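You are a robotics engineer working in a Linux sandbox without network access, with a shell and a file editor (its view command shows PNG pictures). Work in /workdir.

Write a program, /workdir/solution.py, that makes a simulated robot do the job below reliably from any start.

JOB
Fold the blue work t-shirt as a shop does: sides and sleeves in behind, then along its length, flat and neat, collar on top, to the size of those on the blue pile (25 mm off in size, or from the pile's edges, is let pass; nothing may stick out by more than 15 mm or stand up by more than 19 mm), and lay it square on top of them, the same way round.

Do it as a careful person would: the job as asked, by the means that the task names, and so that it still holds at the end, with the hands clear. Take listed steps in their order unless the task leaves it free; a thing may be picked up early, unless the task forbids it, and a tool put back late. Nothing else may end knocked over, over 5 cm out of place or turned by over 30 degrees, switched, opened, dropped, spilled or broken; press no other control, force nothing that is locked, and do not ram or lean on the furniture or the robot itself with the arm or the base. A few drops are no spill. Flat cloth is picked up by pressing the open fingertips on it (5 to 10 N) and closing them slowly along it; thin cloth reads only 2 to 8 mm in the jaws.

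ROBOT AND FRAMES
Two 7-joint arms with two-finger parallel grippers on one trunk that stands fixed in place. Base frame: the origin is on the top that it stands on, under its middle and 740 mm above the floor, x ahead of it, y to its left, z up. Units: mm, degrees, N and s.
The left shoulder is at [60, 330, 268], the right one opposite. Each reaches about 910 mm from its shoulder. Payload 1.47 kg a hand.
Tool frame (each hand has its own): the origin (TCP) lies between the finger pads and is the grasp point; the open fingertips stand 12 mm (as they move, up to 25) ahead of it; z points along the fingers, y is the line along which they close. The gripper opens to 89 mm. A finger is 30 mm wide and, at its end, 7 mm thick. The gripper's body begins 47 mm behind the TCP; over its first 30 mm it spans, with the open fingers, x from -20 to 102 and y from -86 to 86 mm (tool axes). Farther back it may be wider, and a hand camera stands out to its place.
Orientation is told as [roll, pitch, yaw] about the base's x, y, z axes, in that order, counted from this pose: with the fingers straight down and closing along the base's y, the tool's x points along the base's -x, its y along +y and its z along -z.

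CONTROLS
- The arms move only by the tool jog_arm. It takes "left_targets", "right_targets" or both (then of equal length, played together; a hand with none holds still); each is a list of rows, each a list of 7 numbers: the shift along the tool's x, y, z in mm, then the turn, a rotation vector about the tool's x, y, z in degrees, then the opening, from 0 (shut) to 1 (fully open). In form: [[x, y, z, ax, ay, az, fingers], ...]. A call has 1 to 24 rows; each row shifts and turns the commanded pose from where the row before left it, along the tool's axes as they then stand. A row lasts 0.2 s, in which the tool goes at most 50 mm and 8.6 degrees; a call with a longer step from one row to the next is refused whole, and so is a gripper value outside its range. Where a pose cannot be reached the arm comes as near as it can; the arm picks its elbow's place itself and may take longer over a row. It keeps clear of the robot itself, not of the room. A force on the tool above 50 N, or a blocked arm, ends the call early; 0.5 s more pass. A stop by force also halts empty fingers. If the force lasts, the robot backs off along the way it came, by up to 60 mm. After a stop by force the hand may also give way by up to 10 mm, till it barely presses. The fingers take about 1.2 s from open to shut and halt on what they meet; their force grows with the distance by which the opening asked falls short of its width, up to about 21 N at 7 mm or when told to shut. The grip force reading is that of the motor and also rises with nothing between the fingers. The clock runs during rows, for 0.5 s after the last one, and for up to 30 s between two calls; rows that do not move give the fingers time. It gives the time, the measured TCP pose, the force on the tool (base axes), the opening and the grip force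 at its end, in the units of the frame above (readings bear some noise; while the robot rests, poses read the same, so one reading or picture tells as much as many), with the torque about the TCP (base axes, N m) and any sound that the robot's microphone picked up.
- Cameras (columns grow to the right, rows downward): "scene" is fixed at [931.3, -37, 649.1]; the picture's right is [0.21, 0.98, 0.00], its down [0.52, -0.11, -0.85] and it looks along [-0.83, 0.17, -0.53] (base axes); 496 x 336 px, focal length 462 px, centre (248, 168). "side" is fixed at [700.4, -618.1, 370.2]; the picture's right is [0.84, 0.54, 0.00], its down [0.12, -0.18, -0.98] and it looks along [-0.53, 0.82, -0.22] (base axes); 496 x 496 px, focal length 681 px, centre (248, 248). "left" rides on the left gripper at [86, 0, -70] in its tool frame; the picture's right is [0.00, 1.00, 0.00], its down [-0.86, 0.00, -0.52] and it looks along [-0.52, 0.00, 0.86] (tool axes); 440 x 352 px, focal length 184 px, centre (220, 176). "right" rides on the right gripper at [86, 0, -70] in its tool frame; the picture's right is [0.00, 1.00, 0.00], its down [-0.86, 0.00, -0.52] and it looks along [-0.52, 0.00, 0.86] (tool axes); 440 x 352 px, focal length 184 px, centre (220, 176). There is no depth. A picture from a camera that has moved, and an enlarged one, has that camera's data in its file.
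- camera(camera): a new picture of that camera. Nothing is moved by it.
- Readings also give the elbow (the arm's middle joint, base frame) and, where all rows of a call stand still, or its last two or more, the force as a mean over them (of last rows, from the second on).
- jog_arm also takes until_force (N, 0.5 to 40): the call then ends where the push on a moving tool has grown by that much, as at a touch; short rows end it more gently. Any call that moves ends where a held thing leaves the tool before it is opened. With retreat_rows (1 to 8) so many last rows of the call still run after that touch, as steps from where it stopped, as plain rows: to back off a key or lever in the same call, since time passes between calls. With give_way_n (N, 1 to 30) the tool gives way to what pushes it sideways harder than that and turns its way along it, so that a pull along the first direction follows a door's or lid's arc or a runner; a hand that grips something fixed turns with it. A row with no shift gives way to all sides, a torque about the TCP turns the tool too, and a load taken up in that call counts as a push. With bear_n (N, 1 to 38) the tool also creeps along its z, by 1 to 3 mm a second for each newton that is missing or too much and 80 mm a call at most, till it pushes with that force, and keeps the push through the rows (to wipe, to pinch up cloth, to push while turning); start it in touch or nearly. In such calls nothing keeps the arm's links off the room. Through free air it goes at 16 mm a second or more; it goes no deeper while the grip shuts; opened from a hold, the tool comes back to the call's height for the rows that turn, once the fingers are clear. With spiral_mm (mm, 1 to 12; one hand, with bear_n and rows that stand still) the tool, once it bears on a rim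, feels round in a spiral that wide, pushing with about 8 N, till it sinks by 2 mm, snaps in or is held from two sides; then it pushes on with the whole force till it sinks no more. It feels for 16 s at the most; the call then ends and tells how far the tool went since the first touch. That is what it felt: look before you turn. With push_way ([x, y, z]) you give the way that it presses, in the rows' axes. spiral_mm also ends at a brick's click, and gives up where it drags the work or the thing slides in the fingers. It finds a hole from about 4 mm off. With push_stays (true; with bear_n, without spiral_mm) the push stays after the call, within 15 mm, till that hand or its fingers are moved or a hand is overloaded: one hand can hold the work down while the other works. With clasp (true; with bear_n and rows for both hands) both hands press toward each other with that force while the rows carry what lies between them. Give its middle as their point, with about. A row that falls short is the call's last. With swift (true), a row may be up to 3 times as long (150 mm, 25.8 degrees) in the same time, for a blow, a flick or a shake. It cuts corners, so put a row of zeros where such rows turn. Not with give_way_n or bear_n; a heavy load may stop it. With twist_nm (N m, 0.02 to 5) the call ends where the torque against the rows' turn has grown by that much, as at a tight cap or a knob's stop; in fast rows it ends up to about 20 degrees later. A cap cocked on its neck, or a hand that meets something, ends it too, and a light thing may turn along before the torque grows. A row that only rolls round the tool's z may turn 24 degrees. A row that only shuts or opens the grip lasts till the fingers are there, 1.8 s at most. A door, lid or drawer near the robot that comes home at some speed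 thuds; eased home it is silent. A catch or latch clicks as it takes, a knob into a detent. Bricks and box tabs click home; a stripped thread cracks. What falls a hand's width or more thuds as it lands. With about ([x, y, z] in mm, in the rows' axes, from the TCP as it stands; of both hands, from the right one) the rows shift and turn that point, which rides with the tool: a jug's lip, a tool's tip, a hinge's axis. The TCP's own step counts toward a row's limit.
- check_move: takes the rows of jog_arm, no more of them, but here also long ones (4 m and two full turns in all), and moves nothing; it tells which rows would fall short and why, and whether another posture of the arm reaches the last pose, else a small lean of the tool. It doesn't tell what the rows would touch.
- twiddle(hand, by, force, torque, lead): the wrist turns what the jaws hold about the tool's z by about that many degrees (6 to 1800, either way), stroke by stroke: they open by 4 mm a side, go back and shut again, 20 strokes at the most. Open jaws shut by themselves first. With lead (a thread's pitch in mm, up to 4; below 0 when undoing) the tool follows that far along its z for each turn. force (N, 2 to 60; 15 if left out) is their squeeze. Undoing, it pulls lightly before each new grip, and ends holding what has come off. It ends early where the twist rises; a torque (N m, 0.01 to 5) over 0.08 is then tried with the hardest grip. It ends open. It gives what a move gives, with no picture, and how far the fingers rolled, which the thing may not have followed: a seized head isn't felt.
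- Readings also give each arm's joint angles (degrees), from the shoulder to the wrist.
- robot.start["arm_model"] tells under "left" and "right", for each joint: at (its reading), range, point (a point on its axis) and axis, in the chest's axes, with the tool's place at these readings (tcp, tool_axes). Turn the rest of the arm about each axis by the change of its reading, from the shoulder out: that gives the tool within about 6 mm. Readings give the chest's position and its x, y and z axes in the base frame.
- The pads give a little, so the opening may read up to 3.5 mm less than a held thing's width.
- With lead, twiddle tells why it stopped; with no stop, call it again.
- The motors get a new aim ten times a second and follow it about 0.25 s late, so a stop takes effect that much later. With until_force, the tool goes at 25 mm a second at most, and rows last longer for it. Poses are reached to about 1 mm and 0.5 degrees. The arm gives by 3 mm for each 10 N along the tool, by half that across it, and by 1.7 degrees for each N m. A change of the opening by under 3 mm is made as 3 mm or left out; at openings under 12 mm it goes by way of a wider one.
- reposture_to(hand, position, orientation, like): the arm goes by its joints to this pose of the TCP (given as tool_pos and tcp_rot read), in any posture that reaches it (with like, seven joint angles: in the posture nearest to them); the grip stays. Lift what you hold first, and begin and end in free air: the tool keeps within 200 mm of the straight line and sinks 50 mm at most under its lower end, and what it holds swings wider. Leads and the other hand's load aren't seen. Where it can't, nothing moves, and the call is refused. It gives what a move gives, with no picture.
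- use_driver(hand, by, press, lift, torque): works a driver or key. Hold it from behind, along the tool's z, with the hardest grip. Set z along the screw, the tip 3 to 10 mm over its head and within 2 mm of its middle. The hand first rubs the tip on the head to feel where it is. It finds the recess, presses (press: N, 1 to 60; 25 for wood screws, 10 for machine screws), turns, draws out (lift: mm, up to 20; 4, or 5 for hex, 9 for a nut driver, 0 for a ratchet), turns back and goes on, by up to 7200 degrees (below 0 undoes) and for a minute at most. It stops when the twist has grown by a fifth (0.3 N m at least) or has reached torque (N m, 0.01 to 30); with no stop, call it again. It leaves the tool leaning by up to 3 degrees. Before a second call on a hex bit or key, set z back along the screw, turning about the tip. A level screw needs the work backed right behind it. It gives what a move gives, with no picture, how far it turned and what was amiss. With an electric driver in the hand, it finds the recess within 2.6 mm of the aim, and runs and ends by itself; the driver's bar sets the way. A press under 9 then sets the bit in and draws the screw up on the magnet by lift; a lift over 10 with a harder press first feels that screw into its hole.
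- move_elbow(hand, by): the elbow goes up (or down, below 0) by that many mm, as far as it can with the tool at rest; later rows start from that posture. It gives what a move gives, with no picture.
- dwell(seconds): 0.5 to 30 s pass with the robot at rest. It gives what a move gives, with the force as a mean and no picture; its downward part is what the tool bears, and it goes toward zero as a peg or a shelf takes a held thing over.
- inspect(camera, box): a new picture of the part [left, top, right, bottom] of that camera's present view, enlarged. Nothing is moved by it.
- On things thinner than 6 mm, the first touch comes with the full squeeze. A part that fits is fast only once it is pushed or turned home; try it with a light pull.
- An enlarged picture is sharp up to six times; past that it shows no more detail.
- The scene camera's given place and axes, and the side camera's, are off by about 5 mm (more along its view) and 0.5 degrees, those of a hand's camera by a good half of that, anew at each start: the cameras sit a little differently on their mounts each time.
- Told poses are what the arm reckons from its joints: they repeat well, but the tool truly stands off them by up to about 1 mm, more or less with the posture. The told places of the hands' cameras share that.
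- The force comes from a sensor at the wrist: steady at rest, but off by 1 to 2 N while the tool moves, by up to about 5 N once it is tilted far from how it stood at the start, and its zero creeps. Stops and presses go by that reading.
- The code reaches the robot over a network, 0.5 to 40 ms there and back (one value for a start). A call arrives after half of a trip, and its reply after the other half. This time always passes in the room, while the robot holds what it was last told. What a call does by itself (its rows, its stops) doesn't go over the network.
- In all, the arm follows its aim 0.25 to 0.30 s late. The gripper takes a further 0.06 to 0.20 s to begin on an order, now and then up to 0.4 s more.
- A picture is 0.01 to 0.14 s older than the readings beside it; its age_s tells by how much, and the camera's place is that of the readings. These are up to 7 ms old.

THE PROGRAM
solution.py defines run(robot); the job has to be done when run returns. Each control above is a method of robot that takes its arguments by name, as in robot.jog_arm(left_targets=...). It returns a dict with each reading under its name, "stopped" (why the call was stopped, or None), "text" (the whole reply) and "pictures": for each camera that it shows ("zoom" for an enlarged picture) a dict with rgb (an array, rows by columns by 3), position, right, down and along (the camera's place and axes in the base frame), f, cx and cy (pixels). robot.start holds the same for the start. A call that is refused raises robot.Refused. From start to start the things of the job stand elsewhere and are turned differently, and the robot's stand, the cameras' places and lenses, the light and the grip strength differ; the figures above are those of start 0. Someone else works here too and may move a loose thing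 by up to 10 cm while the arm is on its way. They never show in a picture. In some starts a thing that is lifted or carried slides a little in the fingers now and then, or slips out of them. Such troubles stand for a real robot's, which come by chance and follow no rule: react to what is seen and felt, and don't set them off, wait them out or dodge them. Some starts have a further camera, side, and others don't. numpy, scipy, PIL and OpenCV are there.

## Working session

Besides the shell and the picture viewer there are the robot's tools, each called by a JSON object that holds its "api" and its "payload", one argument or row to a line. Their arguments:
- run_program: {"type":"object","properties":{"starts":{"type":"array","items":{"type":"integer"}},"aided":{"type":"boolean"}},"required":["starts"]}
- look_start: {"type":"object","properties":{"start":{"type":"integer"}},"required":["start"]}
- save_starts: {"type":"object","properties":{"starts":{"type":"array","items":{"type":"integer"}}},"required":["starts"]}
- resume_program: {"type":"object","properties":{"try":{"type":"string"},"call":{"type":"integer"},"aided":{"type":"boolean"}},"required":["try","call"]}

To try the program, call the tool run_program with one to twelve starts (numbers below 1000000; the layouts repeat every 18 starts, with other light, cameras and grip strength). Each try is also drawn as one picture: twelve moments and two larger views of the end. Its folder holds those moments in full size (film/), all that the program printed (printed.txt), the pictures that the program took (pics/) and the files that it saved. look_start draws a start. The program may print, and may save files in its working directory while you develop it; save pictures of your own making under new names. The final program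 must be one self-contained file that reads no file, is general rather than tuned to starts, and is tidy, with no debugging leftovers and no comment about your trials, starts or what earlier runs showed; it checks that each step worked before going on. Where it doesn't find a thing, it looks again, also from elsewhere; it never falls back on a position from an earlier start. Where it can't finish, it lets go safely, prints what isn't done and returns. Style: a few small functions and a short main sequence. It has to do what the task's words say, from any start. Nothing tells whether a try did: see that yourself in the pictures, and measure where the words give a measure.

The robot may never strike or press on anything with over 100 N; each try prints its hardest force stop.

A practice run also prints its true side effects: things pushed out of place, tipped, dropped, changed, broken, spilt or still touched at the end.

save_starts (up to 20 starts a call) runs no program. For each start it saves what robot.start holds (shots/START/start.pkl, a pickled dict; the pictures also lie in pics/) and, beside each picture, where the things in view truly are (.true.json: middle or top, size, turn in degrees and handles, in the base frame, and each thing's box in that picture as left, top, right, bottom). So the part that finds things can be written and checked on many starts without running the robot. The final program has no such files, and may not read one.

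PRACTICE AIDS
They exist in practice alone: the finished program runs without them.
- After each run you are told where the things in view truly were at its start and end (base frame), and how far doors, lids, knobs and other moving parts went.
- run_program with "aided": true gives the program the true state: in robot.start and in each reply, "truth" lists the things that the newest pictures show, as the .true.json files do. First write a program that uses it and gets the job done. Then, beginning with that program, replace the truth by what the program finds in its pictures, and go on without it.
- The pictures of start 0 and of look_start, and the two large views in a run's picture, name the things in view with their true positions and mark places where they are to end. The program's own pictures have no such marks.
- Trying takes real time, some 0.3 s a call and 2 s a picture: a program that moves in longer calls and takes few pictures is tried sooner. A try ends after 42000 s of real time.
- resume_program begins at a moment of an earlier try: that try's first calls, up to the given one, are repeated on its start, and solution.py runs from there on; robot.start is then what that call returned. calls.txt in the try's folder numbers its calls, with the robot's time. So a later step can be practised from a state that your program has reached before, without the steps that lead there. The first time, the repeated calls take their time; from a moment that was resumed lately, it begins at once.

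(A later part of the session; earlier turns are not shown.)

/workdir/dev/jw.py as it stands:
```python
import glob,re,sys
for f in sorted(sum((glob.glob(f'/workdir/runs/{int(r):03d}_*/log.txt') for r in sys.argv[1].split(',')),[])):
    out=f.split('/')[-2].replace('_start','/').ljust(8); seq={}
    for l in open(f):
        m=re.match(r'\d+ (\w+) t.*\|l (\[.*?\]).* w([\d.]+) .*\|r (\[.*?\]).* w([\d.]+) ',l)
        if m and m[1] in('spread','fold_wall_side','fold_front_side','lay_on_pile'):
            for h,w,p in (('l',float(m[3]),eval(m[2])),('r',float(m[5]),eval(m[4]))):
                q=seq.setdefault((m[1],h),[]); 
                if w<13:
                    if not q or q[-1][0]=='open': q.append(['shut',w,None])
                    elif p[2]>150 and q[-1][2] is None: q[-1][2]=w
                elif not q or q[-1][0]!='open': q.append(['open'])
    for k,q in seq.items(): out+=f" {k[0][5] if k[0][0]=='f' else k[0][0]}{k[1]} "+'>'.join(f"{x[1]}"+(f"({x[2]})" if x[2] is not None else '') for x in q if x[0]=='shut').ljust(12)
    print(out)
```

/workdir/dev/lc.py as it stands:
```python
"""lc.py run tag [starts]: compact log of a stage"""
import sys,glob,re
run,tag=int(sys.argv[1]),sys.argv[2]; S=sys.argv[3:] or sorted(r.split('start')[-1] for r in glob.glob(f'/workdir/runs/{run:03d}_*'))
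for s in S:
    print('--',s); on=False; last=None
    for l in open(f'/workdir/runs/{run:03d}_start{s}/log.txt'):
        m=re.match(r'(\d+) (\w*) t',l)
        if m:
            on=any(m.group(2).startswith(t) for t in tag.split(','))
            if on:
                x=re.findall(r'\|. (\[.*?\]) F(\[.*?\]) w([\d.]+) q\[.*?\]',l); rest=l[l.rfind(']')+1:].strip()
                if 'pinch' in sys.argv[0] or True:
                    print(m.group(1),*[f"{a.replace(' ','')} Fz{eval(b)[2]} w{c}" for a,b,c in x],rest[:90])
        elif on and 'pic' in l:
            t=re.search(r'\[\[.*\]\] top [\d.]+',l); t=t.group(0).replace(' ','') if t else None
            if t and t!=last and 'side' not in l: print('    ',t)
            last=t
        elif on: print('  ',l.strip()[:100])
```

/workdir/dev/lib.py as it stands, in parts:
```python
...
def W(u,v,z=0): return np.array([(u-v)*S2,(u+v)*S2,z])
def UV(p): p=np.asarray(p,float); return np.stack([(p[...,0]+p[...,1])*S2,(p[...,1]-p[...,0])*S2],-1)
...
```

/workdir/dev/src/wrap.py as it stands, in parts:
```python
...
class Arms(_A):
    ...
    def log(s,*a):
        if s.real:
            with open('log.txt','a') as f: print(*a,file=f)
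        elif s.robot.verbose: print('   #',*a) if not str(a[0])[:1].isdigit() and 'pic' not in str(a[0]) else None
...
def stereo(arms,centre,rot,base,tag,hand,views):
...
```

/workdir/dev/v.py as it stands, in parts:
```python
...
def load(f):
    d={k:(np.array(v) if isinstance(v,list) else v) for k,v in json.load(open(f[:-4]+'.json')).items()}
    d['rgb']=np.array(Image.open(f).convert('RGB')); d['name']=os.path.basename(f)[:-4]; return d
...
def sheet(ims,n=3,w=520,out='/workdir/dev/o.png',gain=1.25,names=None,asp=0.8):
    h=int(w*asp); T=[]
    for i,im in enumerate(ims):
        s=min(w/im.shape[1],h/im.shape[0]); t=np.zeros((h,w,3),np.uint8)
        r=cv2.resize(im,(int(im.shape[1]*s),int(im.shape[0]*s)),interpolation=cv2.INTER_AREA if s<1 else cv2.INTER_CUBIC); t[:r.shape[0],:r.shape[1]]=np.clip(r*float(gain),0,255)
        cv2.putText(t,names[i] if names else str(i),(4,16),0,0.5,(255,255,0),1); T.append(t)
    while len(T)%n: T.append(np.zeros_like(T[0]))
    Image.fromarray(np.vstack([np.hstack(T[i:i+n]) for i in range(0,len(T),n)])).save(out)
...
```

```bash
cd /workdir/dev; python3 me.py 25; python3 jw.py 25; for s in $(seq 210 221); do echo "-- $s"; grep -h "SHIRT\|OUTLINE\|DRAPE\|PUSH\|TROUBLE\|short" ../runs/025_start$s/log.txt | tail -n +2 | sed 's/  */ /g; s/\. / /g' | cut -c1-170; done
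```

```text
210  W296 [-148,148] L376 [-187,189] | -133/135 -133/139 -143/140 -146/144 -144/146 | fold -183 -187 -178 | (145,165) (-136,155) (-125,-178) (126,-176) (26,165) top 34
211  W313 [-141,172] L364 [-179,185] | -129/138 -131/140 -128/148 -136/172 -140/159 | fold -173 -178 -175 | (137,-167) (154,137) (-139,156) (-111,-170) (20,169) top 34
212  W278 [-149,129] L351 [-170,181] | -134/125 -134/123 -136/125 -145/128 -149/129 | fold -169 -170 -168 | (133,-152) (123,171) (-134,167) (-125,-162) (9,174) top 42
213  W290 [-132,158] L366 [-183,183] | -128/141 -129/146 -126/151 -130/158 -130/155 | fold -183 -182 -175 | (138,-166) (149,141) (-120,150) (-111,-180) (25,151) top 39
214  W310 [-158,152] L378 [-199,179] | -129/133 -136/139 -147/144 -155/152 -143/150 | fold -199 -195 -193 | (133,-181) (148,117) (-137,141) (-120,-192) (10,158) top 40
215  W296 [-160,136] L371 [-194,177] | -142/129 -138/128 -147/131 -158/135 -160/136 | fold -191 -193 -188 | (124,-180) (130,158) (-141,156) (-120,-180) (8,163) top 34
216  W290 [-144,146] L358 [-178,180] | -130/135 -131/131 -144/129 -137/144 -137/133 | fold -176 -177 -169 | (136,-159) (139,152) (-141,151) (-126,-173) (17,166) top 37
217  W295 [-144,151] L364 [-186,178] | -133/130 -130/134 -137/142 -141/149 -144/149 | fold -180 -186 -184 | (124,-170) (152,139) (-140,147) (-118,-169) (31,156) top 38
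218  W316 [-142,174] L371 [-187,184] | -132/141 -129/149 -128/158 -133/171 -141/139 | fold -184 -187 -181 | (134,-170) (139,143) (-144,144) (-116,-173) (-6,161) top 37
219  W295 [-160,135] L365 [-186,179] | -135/130 -141/128 -148/129 -158/131 -158/133 | fold -185 -186 -180 | (119,-166) (139,144) (-155,150) (-128,-172) (5,166) top 50
220  W289 [-139,150] L374 [-177,197] | -128/135 -128/142 -129/145 -133/146 -139/142 | fold -177 -175 -170 | (130,-167) (143,160) (-132,163) (-111,-176) (12,177) top 34
221  W284 [-142,142] L367 [-188,179] | -132/130 -133/129 -134/132 -139/139 -142/142 | fold -181 -188 -180 | (130,151) (-135,156) (-123,-177) (127,-173) (-1,154) top 34
025/210  sl 4.4(4.0)     sr 4.4(4.0)     wl 3.6(3.6)     wr 3.6(3.6)     fl 3.2>4.0(4.0) fr 3.6(3.6)     ll 6.8(6.5)     lr 6.8(6.5)    
025/211  sl 4.0(3.5)     sr 3.5(3.3)     wl 4.8(4.4)     wr 3.5(3.5)     fl 3.3(3.3)     fr 3.5(3.5)     ll 7.7(6.8)     lr 7.3(6.4)    
025/212  sl 4.3(4.3)     sr 4.1(3.5)     wl 4.1(3.5)     wr 2.9>4.1(4.1) fl 3.5(2.9)     fr 4.1(3.5)     ll 7.2(6.7)     lr 6.7(6.4)    
025/213  sl 4.0(4.0)     sr 3.6(3.6)     wl 3.6(3.6)     wr 3.2>4.0(4.0) fl 4.4(4.0)     fr 3.2>6.8(3.6) ll 6.8(6.8)     lr 6.8(6.5)    
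025/214  sl 4.0(3.6)     sr 3.6(3.6)     wl 4.3(4.0)     wr 3.6(3.2)     fl 4.9(2.9)     fr 4.0(4.0)     ll 7.2(6.8)     lr 7.2(6.8)    
025/215  sl 4.6(4.6)     sr 4.2(4.2)     wl 3.4(3.4)     wr 4.2(4.2)     fl 3.4(3.4)     fr 3.0>4.2(4.2) ll 8.4(7.6)     lr 7.2(6.8)    
025/216  sl 3.7(3.3)     sr 4.8(4.4)     wl 3.7(3.7)     wr 4.1(4.1)     fl 4.4(4.4)     fr 3.3(3.3)     ll 8.5(7.8)     lr 6.3(5.9)    
025/217  sl 4.4(4.4)     sr 4.0(3.6)     wl 4.0(4.0)     wr 3.6(3.6)     fl 3.1>4.0(4.0) fr 4.0(4.0)     ll 7.6(7.1)     lr 7.1(6.7)    
025/218  sl 4.4(4.4)     sr 4.8(4.4)     wl 4.0(4.0)     wr 4.4(3.6)     fl 3.6(3.2)     fr 3.6(3.6)     ll 6.8(6.5)     lr 6.5(6.1)    
025/219  sl 4.4(4.4)     sr 4.0(3.6)     wl 3.6(3.6)     wr 3.6(3.6)     fl 3.2>3.6(3.6) fr 4.0(3.6)     ll 7.2(6.8)     lr 7.2(6.4)    
025/220  sl 3.9(3.9)     sr 3.6(3.3)     wl 3.6(3.6)     wr 3.9(3.9)     fl 3.9(3.9)     fr 3.9(3.6)     ll 7.5(7.2)     lr 7.5(6.9)    
025/221  sl 4.4(4.0)     sr 3.2>4.0(3.6) wl 3.6(3.6)     wr 4.0(3.6)     fl 3.6(3.6)     fr 3.2>4.4(4.4) ll 7.6(6.8)     lr 7.2(6.4)    
-- 210
SHIRT [ 423 -219.] 7.6 W [237 241 238 297 321 182.] F [ -78 -97 -105 -129 -142 -143.] umax 618.0 room 71 fold_wall_side
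SHIRT [ 393 -147.] 5.3 W [130 121 115 121 130 130.] F [-168 -181 -193 -203 -212 -218.] umax 584.0 room 94 fold_front_side
SHIRT [ 409 -215.] 1.2 W [135 138 145 140 138 131.] F [-128 -119 -115 -116 -112 -120.] umax 590.0 room 86 bring_pile
PUSH [86 9.]
SHIRT [ 409 -215.] 1.2 W [134 137 143 140 136 133.] F [-128 -119 -116 -116 -112 -119.] umax 590.0 room 3 lay_on_pile
DRAPE span 130 [(68, -5), (62, -8), (48, -10), (48, -18), (48, -12), (48, -6)]
OUTLINE [-191 -147.] [181 149.] pushed [60 19.]
PUSH [-60 -19.]
-- 211
SHIRT [ 387 -141.] 2.7 W [105 106 106 100 115 116.] F [-192 -199 -205 -210 -215 -214.] umax 570.0 room 98 fold_front_side
SHIRT [ 400 -195.] 0.4 W [105 114 118 111 116 120.] F [-157 -142 -134 -129 -130 -130.] umax 584.0 room 86 bring_pile
PUSH [86 12.]
SHIRT [ 400 -195.] 0.4 W [106 115 118 111 116 120.] F [-156 -141 -134 -129 -130 -130.] umax 580.0 room 2 lay_on_pile
DRAPE span 126 [(62, -5), (56, -6), (48, -18), (48, -19), (48, -10), (50, -7)]
OUTLINE [-180 -166.] [186 144.] pushed [86 12.]
PUSH [-86 -12.]
-- 212
SHIRT [ 385 -147.] 3.4 W [114 115 107 109 121 127.] F [-181 -190 -197 -200 -206 -208.] umax 570.0 room 66 fold_front_side
SHIRT [ 401 -192.] 1.4 W [117 127 128 123 121 121.] F [-147 -137 -130 -123 -123 -127.] umax 586.0 room 48 bring_pile
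PUSH [48 7.]
SHIRT [ 401 -193.] 1.0 W [114 126 128 124 122 123.] F [-150 -138 -130 -122 -122 -125.] umax 578.0 room 3 lay_on_pile
DRAPE span 130 [(62, -5), (56, -6), (48, -20), (48, -24), (48, -16), (48, -9)]
OUTLINE [-171 -126.] [178 150.] pushed [48 7.]
PUSH [-48 -7.]
-- 213
SHIRT [ 387 -134.] 4.4 W [109 104 104 105 115 116.] F [-187 -197 -208 -216 -224 -229.] umax 580.0 room 85 fold_front_side
SHIRT [ 395 -188.] 4.6 W [116 119 120 117 113 112.] F [-131 -128 -131 -132 -135 -137.] umax 586.0 room 68 bring_pile
PUSH [68 10.]
SHIRT [ 395 -188.] 4.6 W [114 119 120 117 113 112.] F [-131 -128 -131 -132 -136 -137.] umax 586.0 room 5 lay_on_pile
DRAPE span 123 [(68, -7), (60, -5), (48, -6), (48, -8), (50, -5), (54, -5)]
OUTLINE [-189 -151.] [175 135.] pushed [68 10.]
PUSH [-68 -10.]
-- 214
SHIRT [ 416 -210.] 12.9 W [213 270 261 253 315 228.] F [ -47 -79 -94 -135 -157 -162.] umax 610.0 room 42 fold_wall_side
SHIRT [ 377 -151.] 2.4 W [107 114 114 112 120 133.] F [-185 -191 -196 -201 -205 -208.] umax 570.0 room 61 fold_front_side
SHIRT [ 395 -193.] 1.0 W [112 126 128 118 114 115.] F [-146 -136 -128 -140 -140 -147.] umax 588.0 room 38 bring_pile
PUSH [38 -7.]
SHIRT [ 395 -193.] 0.9 W [112 126 128 118 114 113.] F [-146 -137 -129 -140 -140 -147.] umax 588.0 room 0 lay_on_pile
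DRAPE span 130 [(68, -6), (60, -4), (48, -9), (48, -14), (48, -7), (50, -5)]
OUTLINE [-198 -151.] [182 157.] pushed [-34 -7.]
PUSH [34 7.]
-- 215
SHIRT [ 384 -139.] 4.4 W [110 104 106 104 114 115.] F [-183 -193 -203 -212 -219 -225.] umax 580.0 room 64 fold_front_side
SHIRT [ 393 -196.] 4.8 W [123 126 129 120 115 113.] F [-122 -124 -128 -134 -140 -142.] umax 586.0 room 57 bring_pile
PUSH [57 12.]
SHIRT [ 393 -196.] 4.5 W [121 124 126 119 115 114.] F [-124 -127 -131 -134 -140 -141.] umax 586.0 room 1 lay_on_pile
DRAPE span 129 [(62, -5), (56, -6), (48, -19), (48, -20), (48, -11), (48, -4)]
OUTLINE [-193 -138.] [188 157.] pushed [57 12.]
PUSH [-57 -12.]
-- 216
SHIRT [ 418 -202.] 10.4 W [169 236 236 236 305 254.] F [ -75 -100 -101 -142 -160 -165.] umax 600.0 room 52 fold_wall_side
SHIRT [ 382 -160.] 2.6 W [110 112 110 113 126 133.] F [-174 -181 -187 -190 -192 -196.] umax 566.0 room 78 fold_front_side
SHIRT [ 402 -203.] 0.2 W [110 126 130 125 121 119.] F [-146 -134 -128 -119 -115 -121.] umax 588.0 room 57 bring_pile
PUSH [57 -2.]
SHIRT [ 402 -203.] 0.2 W [111 126 130 125 121 121.] F [-145 -134 -128 -119 -115 -123.] umax 582.0 room 3 lay_on_pile
DRAPE span 130 [(62, -6), (56, -7), (48, -20), (48, -22), (48, -13), (48, -6)]
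OUTLINE [-175 -142.] [172 144.] pushed [-13 9.]
-- 217
SHIRT [ 389 -143.] 3.5 W [106 108 104 105 117 121.] F [-185 -193 -201 -208 -214 -218.] umax 580.0 room 51 fold_front_side
SHIRT [ 405 -219.] 0.7 W [132 137 141 132 126 119.] F [-126 -118 -113 -114 -118 -117.] umax 594.0 room 36 bring_pile
PUSH [36 0.]
SHIRT [ 405 -219.] 0.6 W [131 136 141 131 126 122.] F [-127 -118 -113 -115 -118 -116.] umax 596.0 room -1 lay_on_pile
DRAPE span 126 [(69, -4), (62, -5), (48, -5), (48, -11), (48, -4), (52, -6)]
OUTLINE [-188 -149.] [180 145.] pushed [36 0.]
PUSH [-36 -0.]
-- 218
SHIRT [ 391 -147.] 3.1 W [104 105 98 102 117 125.] F [-184 -192 -199 -205 -210 -214.] umax 582.0 room 68 fold_front_side
SHIRT [ 401 -195.] 0.0 W [ 99 113 115 113 111 109.] F [-159 -151 -141 -135 -131 -135.] umax 590.0 room 52 bring_pile
PUSH [52 5.]
SHIRT [ 401 -196.] 0.1 W [101 114 116 114 112 110.] F [-157 -150 -140 -136 -132 -134.] umax 590.0 room 2 lay_on_pile
DRAPE span 128 [(69, -4), (62, -5), (48, -5), (48, -10), (48, -3), (52, -6)]
OUTLINE [-189 -170.] [180 144.] pushed [52 5.]
PUSH [-52 -5.]
-- 219
SHIRT [ 374 -151.] 1.4 W [108 106 105 106 126 132.] F [-192 -196 -199 -202 -204 -206.] umax 568.0 room 92 fold_front_side
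SHIRT [ 394 -215.] 0.0 W [125 131 135 129 125 121.] F [-135 -127 -117 -113 -113 -119.] umax 586.0 room 66 bring_pile
PUSH [66 6.]
SHIRT [ 394 -215.] 0.5 W [128 133 136 129 124 120.] F [-132 -125 -116 -113 -114 -120.] umax 586.0 room -3 lay_on_pile
DRAPE span 122 [(68, -7), (60, -5), (48, -13), (48, -23), (48, -17), (48, -12)]
OUTLINE [-189 -134.] [183 164.] pushed [66 6.]
PUSH [-66 -6.]
-- 220
SHIRT [ 400 -205.] 10.6 W [242 238 234 278 273 180.] F [ -70 -96 -120 -141 -159 -168.] umax 596.0 room 54 fold_wall_side
SHIRT [ 377 -137.] 4.6 W [115 108 107 109 120 117.] F [-182 -193 -204 -213 -221 -227.] umax 572.0 room 61 fold_front_side
SHIRT [ 393 -187.] 1.9 W [109 119 121 119 118 114.] F [-147 -143 -132 -127 -126 -127.] umax 580.0 room 54 bring_pile
PUSH [54 -2.]
SHIRT [ 393 -187.] 2.0 W [111 120 119 120 118 112.] F [-148 -143 -131 -127 -126 -127.] umax 580.0 room 0 lay_on_pile
DRAPE span 124 [(62, -6), (56, -7), (48, -21), (48, -24), (48, -16), (48, -8)]
OUTLINE [-184 -147.] [194 140.] pushed [5 5.]
-- 221
SHIRT [ 413 -213.] 9.8 W [254 247 240 292 325 222.] F [ -68 -92 -109 -133 -151 -154.] umax 610.0 room 98 fold_wall_side
SHIRT [ 386 -144.] 4.2 W [111 107 111 107 116 120.] F [-178 -188 -198 -206 -214 -219.] umax 576.0 room 108 fold_front_side
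SHIRT [ 399 -200.] 2.4 W [112 124 125 119 120 118.] F [-136 -126 -123 -130 -134 -139.] umax 586.0 room 96 bring_pile
PUSH [96 6.]
SHIRT [ 398 -200.] 2.4 W [112 123 123 119 118 118.] F [-136 -126 -123 -128 -134 -137.] umax 586.0 room -1 lay_on_pile
DRAPE span 120 [(68, -5), (62, -8), (48, -6), (48, -9), (50, -6), (54, -6)]
OUTLINE [-185 -140.] [177 144.] pushed [62 20.]
PUSH [-62 -20.]
```

View /workdir/dev/o.png

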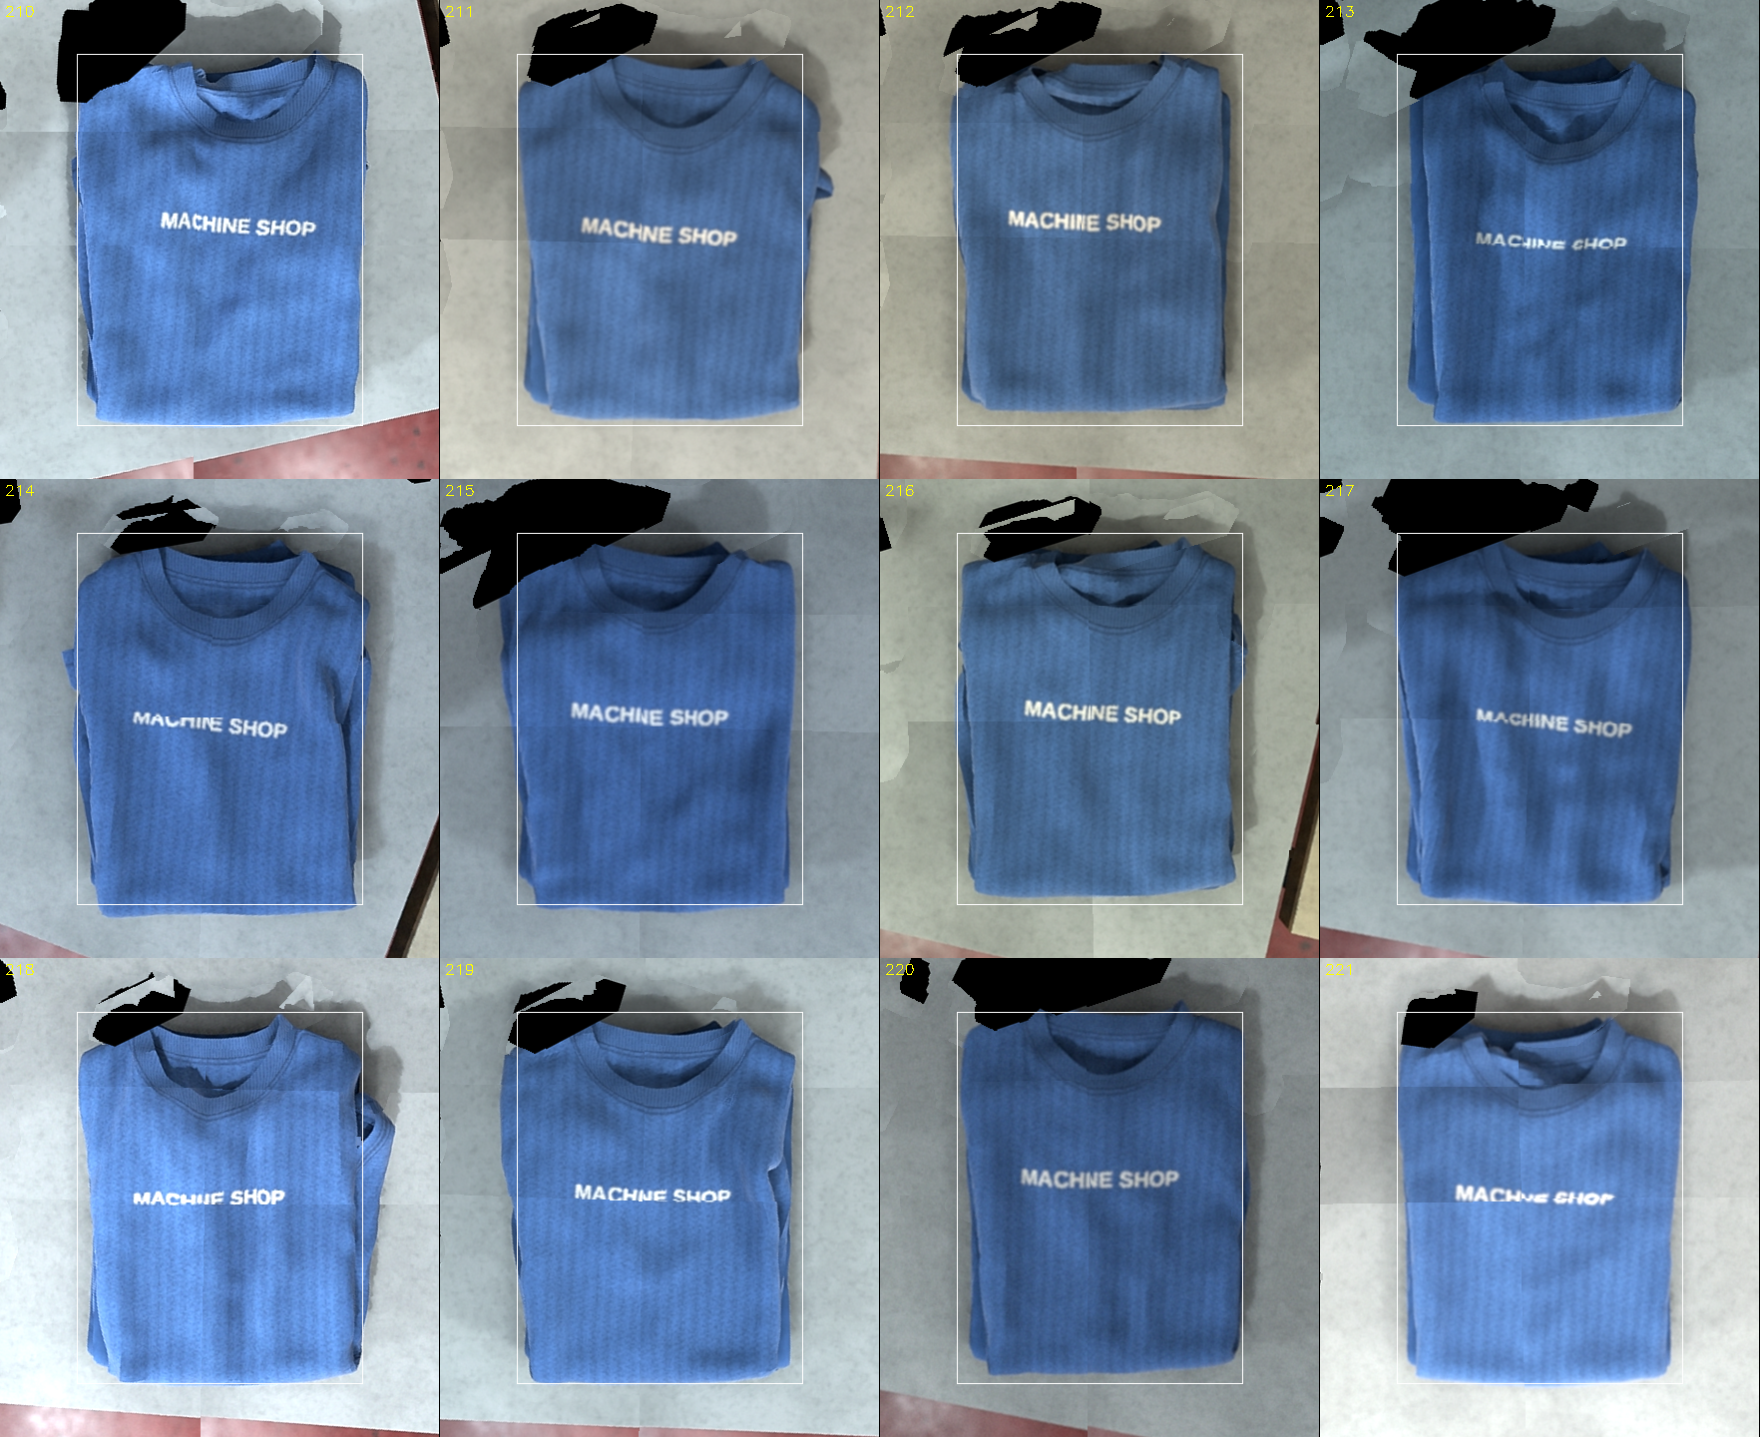

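```bash
cd /workdir/dev; python3 hm.py 25 end | cut -c1-140; python3 - <<'EOF'
import pickle
S=pickle.load(open('/workdir/runs/025_start219/stereo.pkl','rb'))[-1]; print(S['work'])
EOF
```

```text
25/210 end top 34 med 22 p99 32  (-60,94,2) (126,62,15) (-65,59,21) (14,99,1) (26,165,4)
25/211 end top 34 med 18 p99 29  (-5,114,5) (154,83,-2) (-32,38,18) (37,117,1) (20,169,2)
25/212 end top 42 med 16 p99 30  (-37,128,4) (94,95,13) (-55,62,14) (9,123,3) (9,174,2)
25/213 end top 39 med 22 p99 35  (-8,114,2) (113,97,9) (-41,48,22) (13,79,6) (25,151,2)
25/214 end top 40 med 24 p99 36  (-38,84,2) (125,106,3) (-31,35,26) (-15,106,1) (10,158,2)
25/215 end top 34 med 23 p99 34  (-65,99,2) (61,106,5) (-38,70,11) (28,102,1) (8,163,2)
25/216 end top 37 med 14 p99 26  (-61,112,9) (132,104,4) (-67,35,17) (-28,100,10) (17,166,2)
25/217 end top 38 med 20 p99 32  (-60,120,3) (102,126,6) (-47,43,24) (14,102,7) (31,156,2)
25/218 end top 37 med 20 p99 34  (-9,90,8) (150,101,-4) (-8,76,20) (-22,95,11) (-6,161,2)
25/219 end top 50 med 20 p99 41  (-67,96,5) (93,109,6) (-58,71,24) (0,110,6) (5,166,2)
25/220 end top 34 med 22 p99 35  (-38,118,6) (94,95,17) (-51,60,16) (-8,112,4) (12,177,2)
25/221 end top 34 med 26 p99 38  (-36,122,4) (82,115,5) (-49,65,20) (16,111,13) (-1,154,4)
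{'name': 'blue work t-shirt', 'centre': [632.0, 468.0, 51.0], 'corners': [[833.0, 457.0, 44.0], [619.0, 683.0, 48.0], [415.0, 472.0, 38.0], [669.0, 272.0, 52.0]], 'top_z': 89.0, 'own_corners': [[514.0, 500.0, 44.0], [614.0, 625.0, 45.0], [539.0, 489.0, 63.0], [550.0, 558.0, 45.0]], 'lies_open': 0.28, 'neck': [512.0, 600.0, 41.0]}
```

View /workdir/dev/o.png

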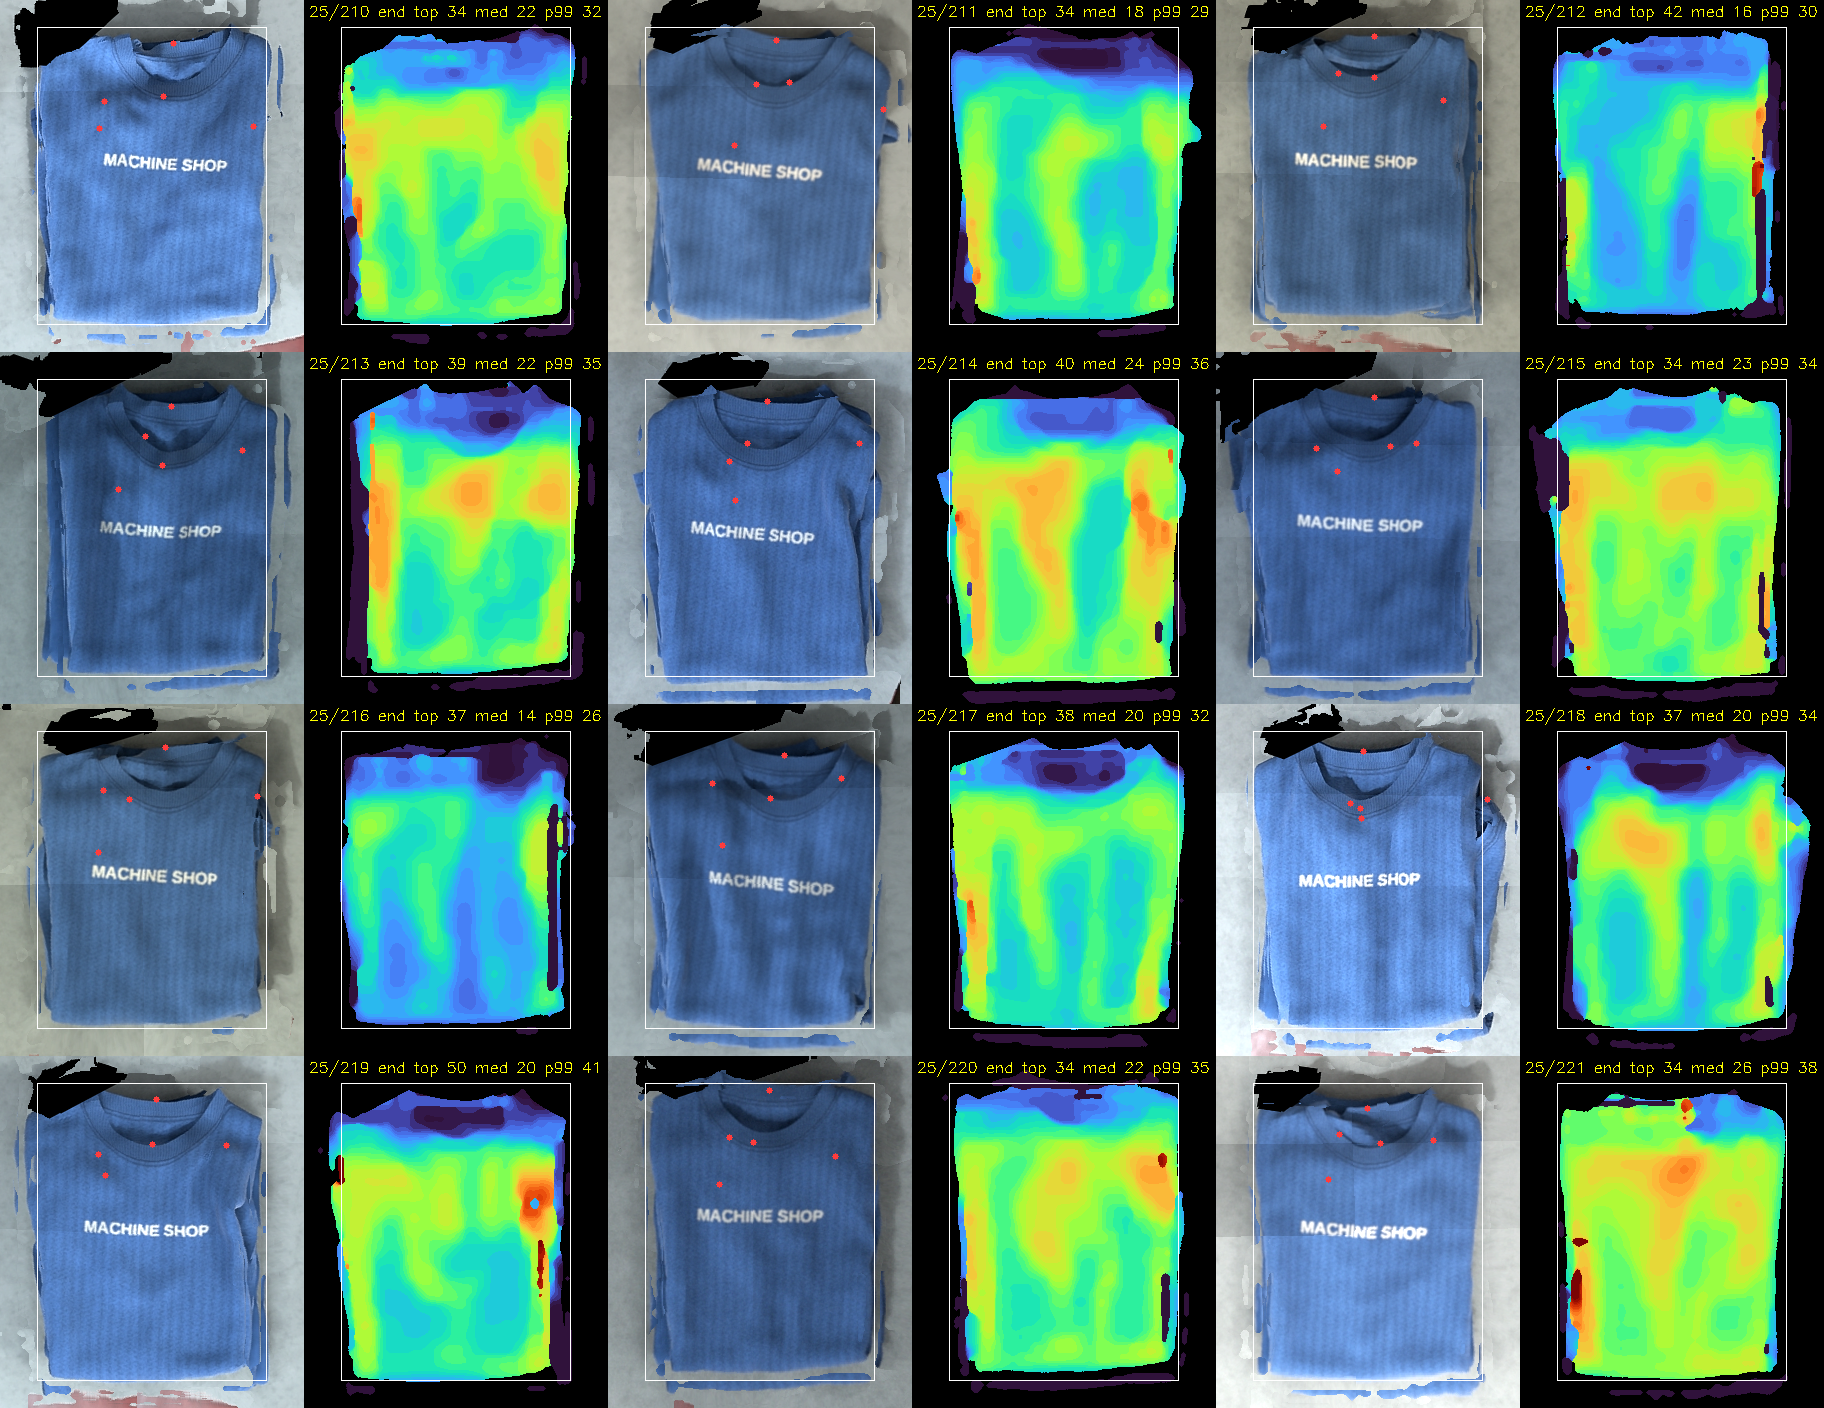

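```bash
cd /workdir/dev; cat > hc.py <<'EOF'
"""hc.py runs: own corners in the strip's frame after B and C, and in the package"""
import sys,glob,re,pickle,numpy as np
from lib import UV
for run in map(int,sys.argv[1].split(',')):
  for r in sorted(glob.glob(f'/workdir/runs/{run:03d}_*'),key=lambda r:int(r.split('start')[-1])):
    K=None; o=r.split('start')[-1]; seen=set()
    for l in open(r+'/log.txt'):
        m=re.search(r'(\[\[.*\]\]) top',l)
        if m: K=np.array(eval(m[1]))
        m=re.match(r'SHIRT \[(.*?)\] (\S+) W \[(.*?)\] F \[(.*?)\].* (\w+)$',l)
        if m and m[5]!='bring_pile' and m[5] not in seen:
            seen.add(m[5]); c=np.array(m[1].split(),float); a=np.radians(float(m[2])); R=np.array([[np.cos(a),-np.sin(a)],[np.sin(a),np.cos(a)]])
            L=(K[:,:2]-c)@R; W=np.array(m[3].split(),float); F=np.array(m[4].split(),float)
            f=lambda i:f"({L[i,0]:.0f},{L[i,1]:.0f},{K[i,2]})"
            if m[5]=='fold_front_side': o+=f" B wall hem {f(0)} W{W[0]:.0f} front hem {f(1)}"
            if m[5]=='lay_on_pile': o+=f" | C wall hem {f(0)} W{W[0]:.0f} front hem {f(1)} F{F[0]:.0f} slv {f(2)} {f(3)}"
    try:
        S=pickle.load(open(r+'/stereo.pkl','rb'))[-1]; a=np.radians(S['rot']); R=np.array([[np.cos(a),-np.sin(a)],[np.sin(a),np.cos(a)]])
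        o+=' | end '+' '.join('({:.0f},{:.0f})'.format(*((UV(k[:2])-S['centre'])@R)) for k in S['work']['own_corners'])
    except Exception as e: pass
    print(o)
EOF
python3 hc.py 25; python3 lc.py 25 fold_front 218 221 | cut -c1-150
```

```text
210 B wall hem (-481,-5,2) W130 front hem (-503,-185,-18) | C wall hem (-466,-1,2) W134 front hem (-509,-71,2) F-128 slv (10,106,10) (48,-58,1) | end (-60,94) (126,62) (-65,59) (14,99)
211 B wall hem (-458,-52,2) W105 front hem (-516,-179,11) | C wall hem (-463,-42,2) W106 front hem (-510,-152,2) F-156 slv (5,59,6) (84,-89,1) | end (-5,114) (154,83) (-32,38) (37,117)
212 B wall hem (-467,-25,2) W114 front hem (-502,-202,4) | C wall hem (-463,-23,2) W114 front hem (-499,-94,2) F-150 slv (21,78,9) (62,-97,1) | end (-37,128) (94,95) (-55,62) (9,123)
213 B wall hem (-486,-23,2) W109 front hem (-508,-203,-1) | C wall hem (-486,-13,2) W114 front hem (-498,-77,2) F-131 slv (32,62,10) (51,-103,1) | end (-8,114) (113,97) (-41,48) (13,79)
214 B wall hem (-442,-20,5) W107 front hem (-502,-170,10) | C wall hem (-447,-38,2) W112 front hem (-504,-121,2) F-146 slv (15,67,10) (90,-55,1) | end (-38,84) (125,106) (-31,35) (-15,106)
215 B wall hem (-475,-22,2) W110 front hem (-490,-204,-15) | C wall hem (-471,-8,2) W121 front hem (-464,-100,4) F-124 slv (57,56,6) (51,-89,1) | end (-65,99) (61,106) (-38,70) (28,102)
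216 B wall hem (-450,-24,2) W110 front hem (-507,-193,0) | C wall hem (-447,-23,2) W111 front hem (-505,-95,2) F-145 slv (5,81,5) (59,-16,1) | end (-61,112) (132,104) (-67,35) (-28,100)
217 B wall hem (-484,-34,2) W106 front hem (-501,-207,-12) | C wall hem (-479,5,2) W131 front hem (-501,-84,2) F-127 slv (14,101,6) (49,-93,1) | end (-60,120) (102,126) (-47,43) (14,102)
218 B wall hem (-480,-19,13) W104 front hem (-498,-206,-12) | C wall hem (-481,-19,2) W101 front hem (-500,-107,2) F-157 slv (19,70,12) (65,-39,1) | end (-9,90) (150,101) (-8,76) (-22,95)
219 B wall hem (-468,-20,2) W108 front hem (-480,-217,-16) | C wall hem (-469,5,2) W128 front hem (-488,-73,2) F-132 slv (35,103,12) (75,-72,1) | end (-67,96) (93,109) (-58,71) (0,110)
220 B wall hem (-481,-9,2) W115 front hem (-498,-204,-14) | C wall hem (-486,-4,2) W111 front hem (-475,-109,4) F-148 slv (24,73,19) (24,-51,1) | end (-38,118) (94,95) (-51,60) (-8,112)
221 B wall hem (-476,-32,2) W111 front hem (-501,-199,-11) | C wall hem (-467,-25,2) W112 front hem (-500,-75,2) F-136 slv (36,79,12) (60,-104,1) | end (-36,122) (82,115) (-49,65) (16,111)
-- 218
43 [554,103,314] Fz0.2 w26.8 [-46,-316,120] Fz0.1 w26.8 
44 [536,-266,121] Fz0.1 w26.8 [-46,-316,120] Fz0.1 w26.8 
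     [[-87,-192,13],[-95,-380,-12],[444,-396,-121],[467,-169,1],[549,-129,2]]top32.0
47 [537,-266,4] Fz0.3 w40.5 [-47,-316,9] Fz0.2 w40.1 
48 [537,-268,2] Fz7.7 w3.6 [-46,-316,5] Fz12.8 w3.6 
49 [540,-39,273] Fz-1.3 w3.2 [-58,-161,207] Fz-0.2 w3.6 
50 [536,-315,8] Fz1.5 w3.2 [-55,-344,7] Fz3.1 w3.6 
51 [535,-315,8] Fz0.5 w26.4 [-55,-343,7] Fz2.1 w26.4 
52 [538,-328,100] Fz-0.1 w26.4 [-52,-354,99] Fz-0.2 w26.4 
-- 221
57 [554,103,315] Fz-0.4 w26.8 [-74,-318,120] Fz-0.7 w26.8 
58 [533,-265,120] Fz-0.3 w26.8 [-73,-318,120] Fz-0.6 w26.8 
     [[-86,-211,2],[-99,-379,-11],[438,-392,-120],[468,-228,1],[553,-132,2]]top24.0
61 [532,-263,4] Fz-0.1 w40.0 [-74,-318,10] Fz-0.2 w39.6 
62 [533,-265,2] Fz8.6 w3.6 [-73,-318,7] Fz9.7 w3.2 
63 [533,-265,2] Fz8.8 w3.6 [-73,-319,8] Fz0.9 w22.4 
64 [533,-265,2] Fz8.6 w3.6 [-76,-318,6] Fz0.4 w49.2 
65 [533,-265,2] Fz8.4 w3.6 [-74,-319,7] Fz9.3 w4.4 
66 [538,-40,271] Fz-0.8 w3.6 [-86,-160,209] Fz-0.4 w4.4 
67 [538,-313,7] Fz0.7 w3.6 [-76,-343,8] Fz3.4 w4.8 
68 [539,-313,7] Fz2.3 w26.4 [-76,-343,7] Fz1.9 w26.4 
69 [541,-324,100] Fz0.1 w26.4 [-71,-355,99] Fz-0.3 w26.8 
```

```bash
cd /workdir/dev; for s in $(seq 210 221); do echo -n "$s "; awk '/lay_on_pile/{f=1} f&&/DRAPE/{g=1} g&&/pic/' ../runs/025_start$s/log.txt | grep -o "top [0-9.]*" | head -4 | awk '{printf "%d ", $2-39}'; echo; done; python3 lc.py 25 flatten 219 | cut -c1-100; for s in 0 1 2 3 4 6 7 8 9 12 14 15; do echo -n "$s "; awk '/DRAPE/{g=1} g&&/pic/' ../runs/023_start$s/log.txt | grep -o "top [0-9.]*" | uniq | awk '{printf "%d ", $2-39}'; echo; done
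```

```text
210 34 34 34 34 
211 34 34 34 34 
212 42 42 42 42 
213 39 39 39 39 
214 40 40 40 40 
215 34 34 34 34 
216 37 37 37 37 
217 38 38 38 38 
218 37 37 37 37 
219 50 50 50 50 
220 34 34 34 34 
221 33 34 34 34 
-- 219
86 [709,19,107] Fz0.1 w26.8 [350,-300,220] Fz0.4 w26.4 
87 [721,-76,108] Fz-0.3 w48.8 [350,-300,220] Fz0.5 w26.4 
88 [742,-217,107] Fz-0.1 w48.8 [350,-301,220] Fz0.5 w26.4 
89 [645,-229,107] Fz0.3 w48.8 [350,-301,220] Fz0.7 w26.4 
90 [626,-89,107] Fz0.3 w48.8 [350,-300,220] Fz0.4 w26.4 
91 [804,31,107] Fz0.2 w48.8 [350,-301,220] Fz0.3 w26.4 
92 [823,-110,107] Fz-0.1 w48.8 [350,-301,220] Fz0.5 w26.4 
93 [843,-250,107] Fz0.1 w48.8 [350,-301,220] Fz0.6 w26.4 
0 383 380 44 32 
1 382 383 45 40 33 
2 427 97 50 38 
3 388 383 48 42 31 
4 385 45 43 33 
6 380 48 33 
7 381 47 40 32 
8 405 403 71 40 33 
9 394 399 69 45 37 
12 380 381 382 381 54 46 34 
14 383 382 46 35 
15 384 382 45 41 31 
```

```bash
cd /workdir/dev; python3 - <<'EOF'
from v import *
ims=[];names=[]
for s,k in ((219,1),(219,3),(212,1),(214,1),(218,1),(211,1)):
    S=pickle.load(open(f'/workdir/runs/025_start{s}/stereo.pkl','rb'))[-1]
    ims.append(S['Z'][k]['rgb']); names.append(str(s))
sheet(ims,3,640,names=names,asp=0.8,gain=1.3)
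EOF
```

```text
(no output)
```

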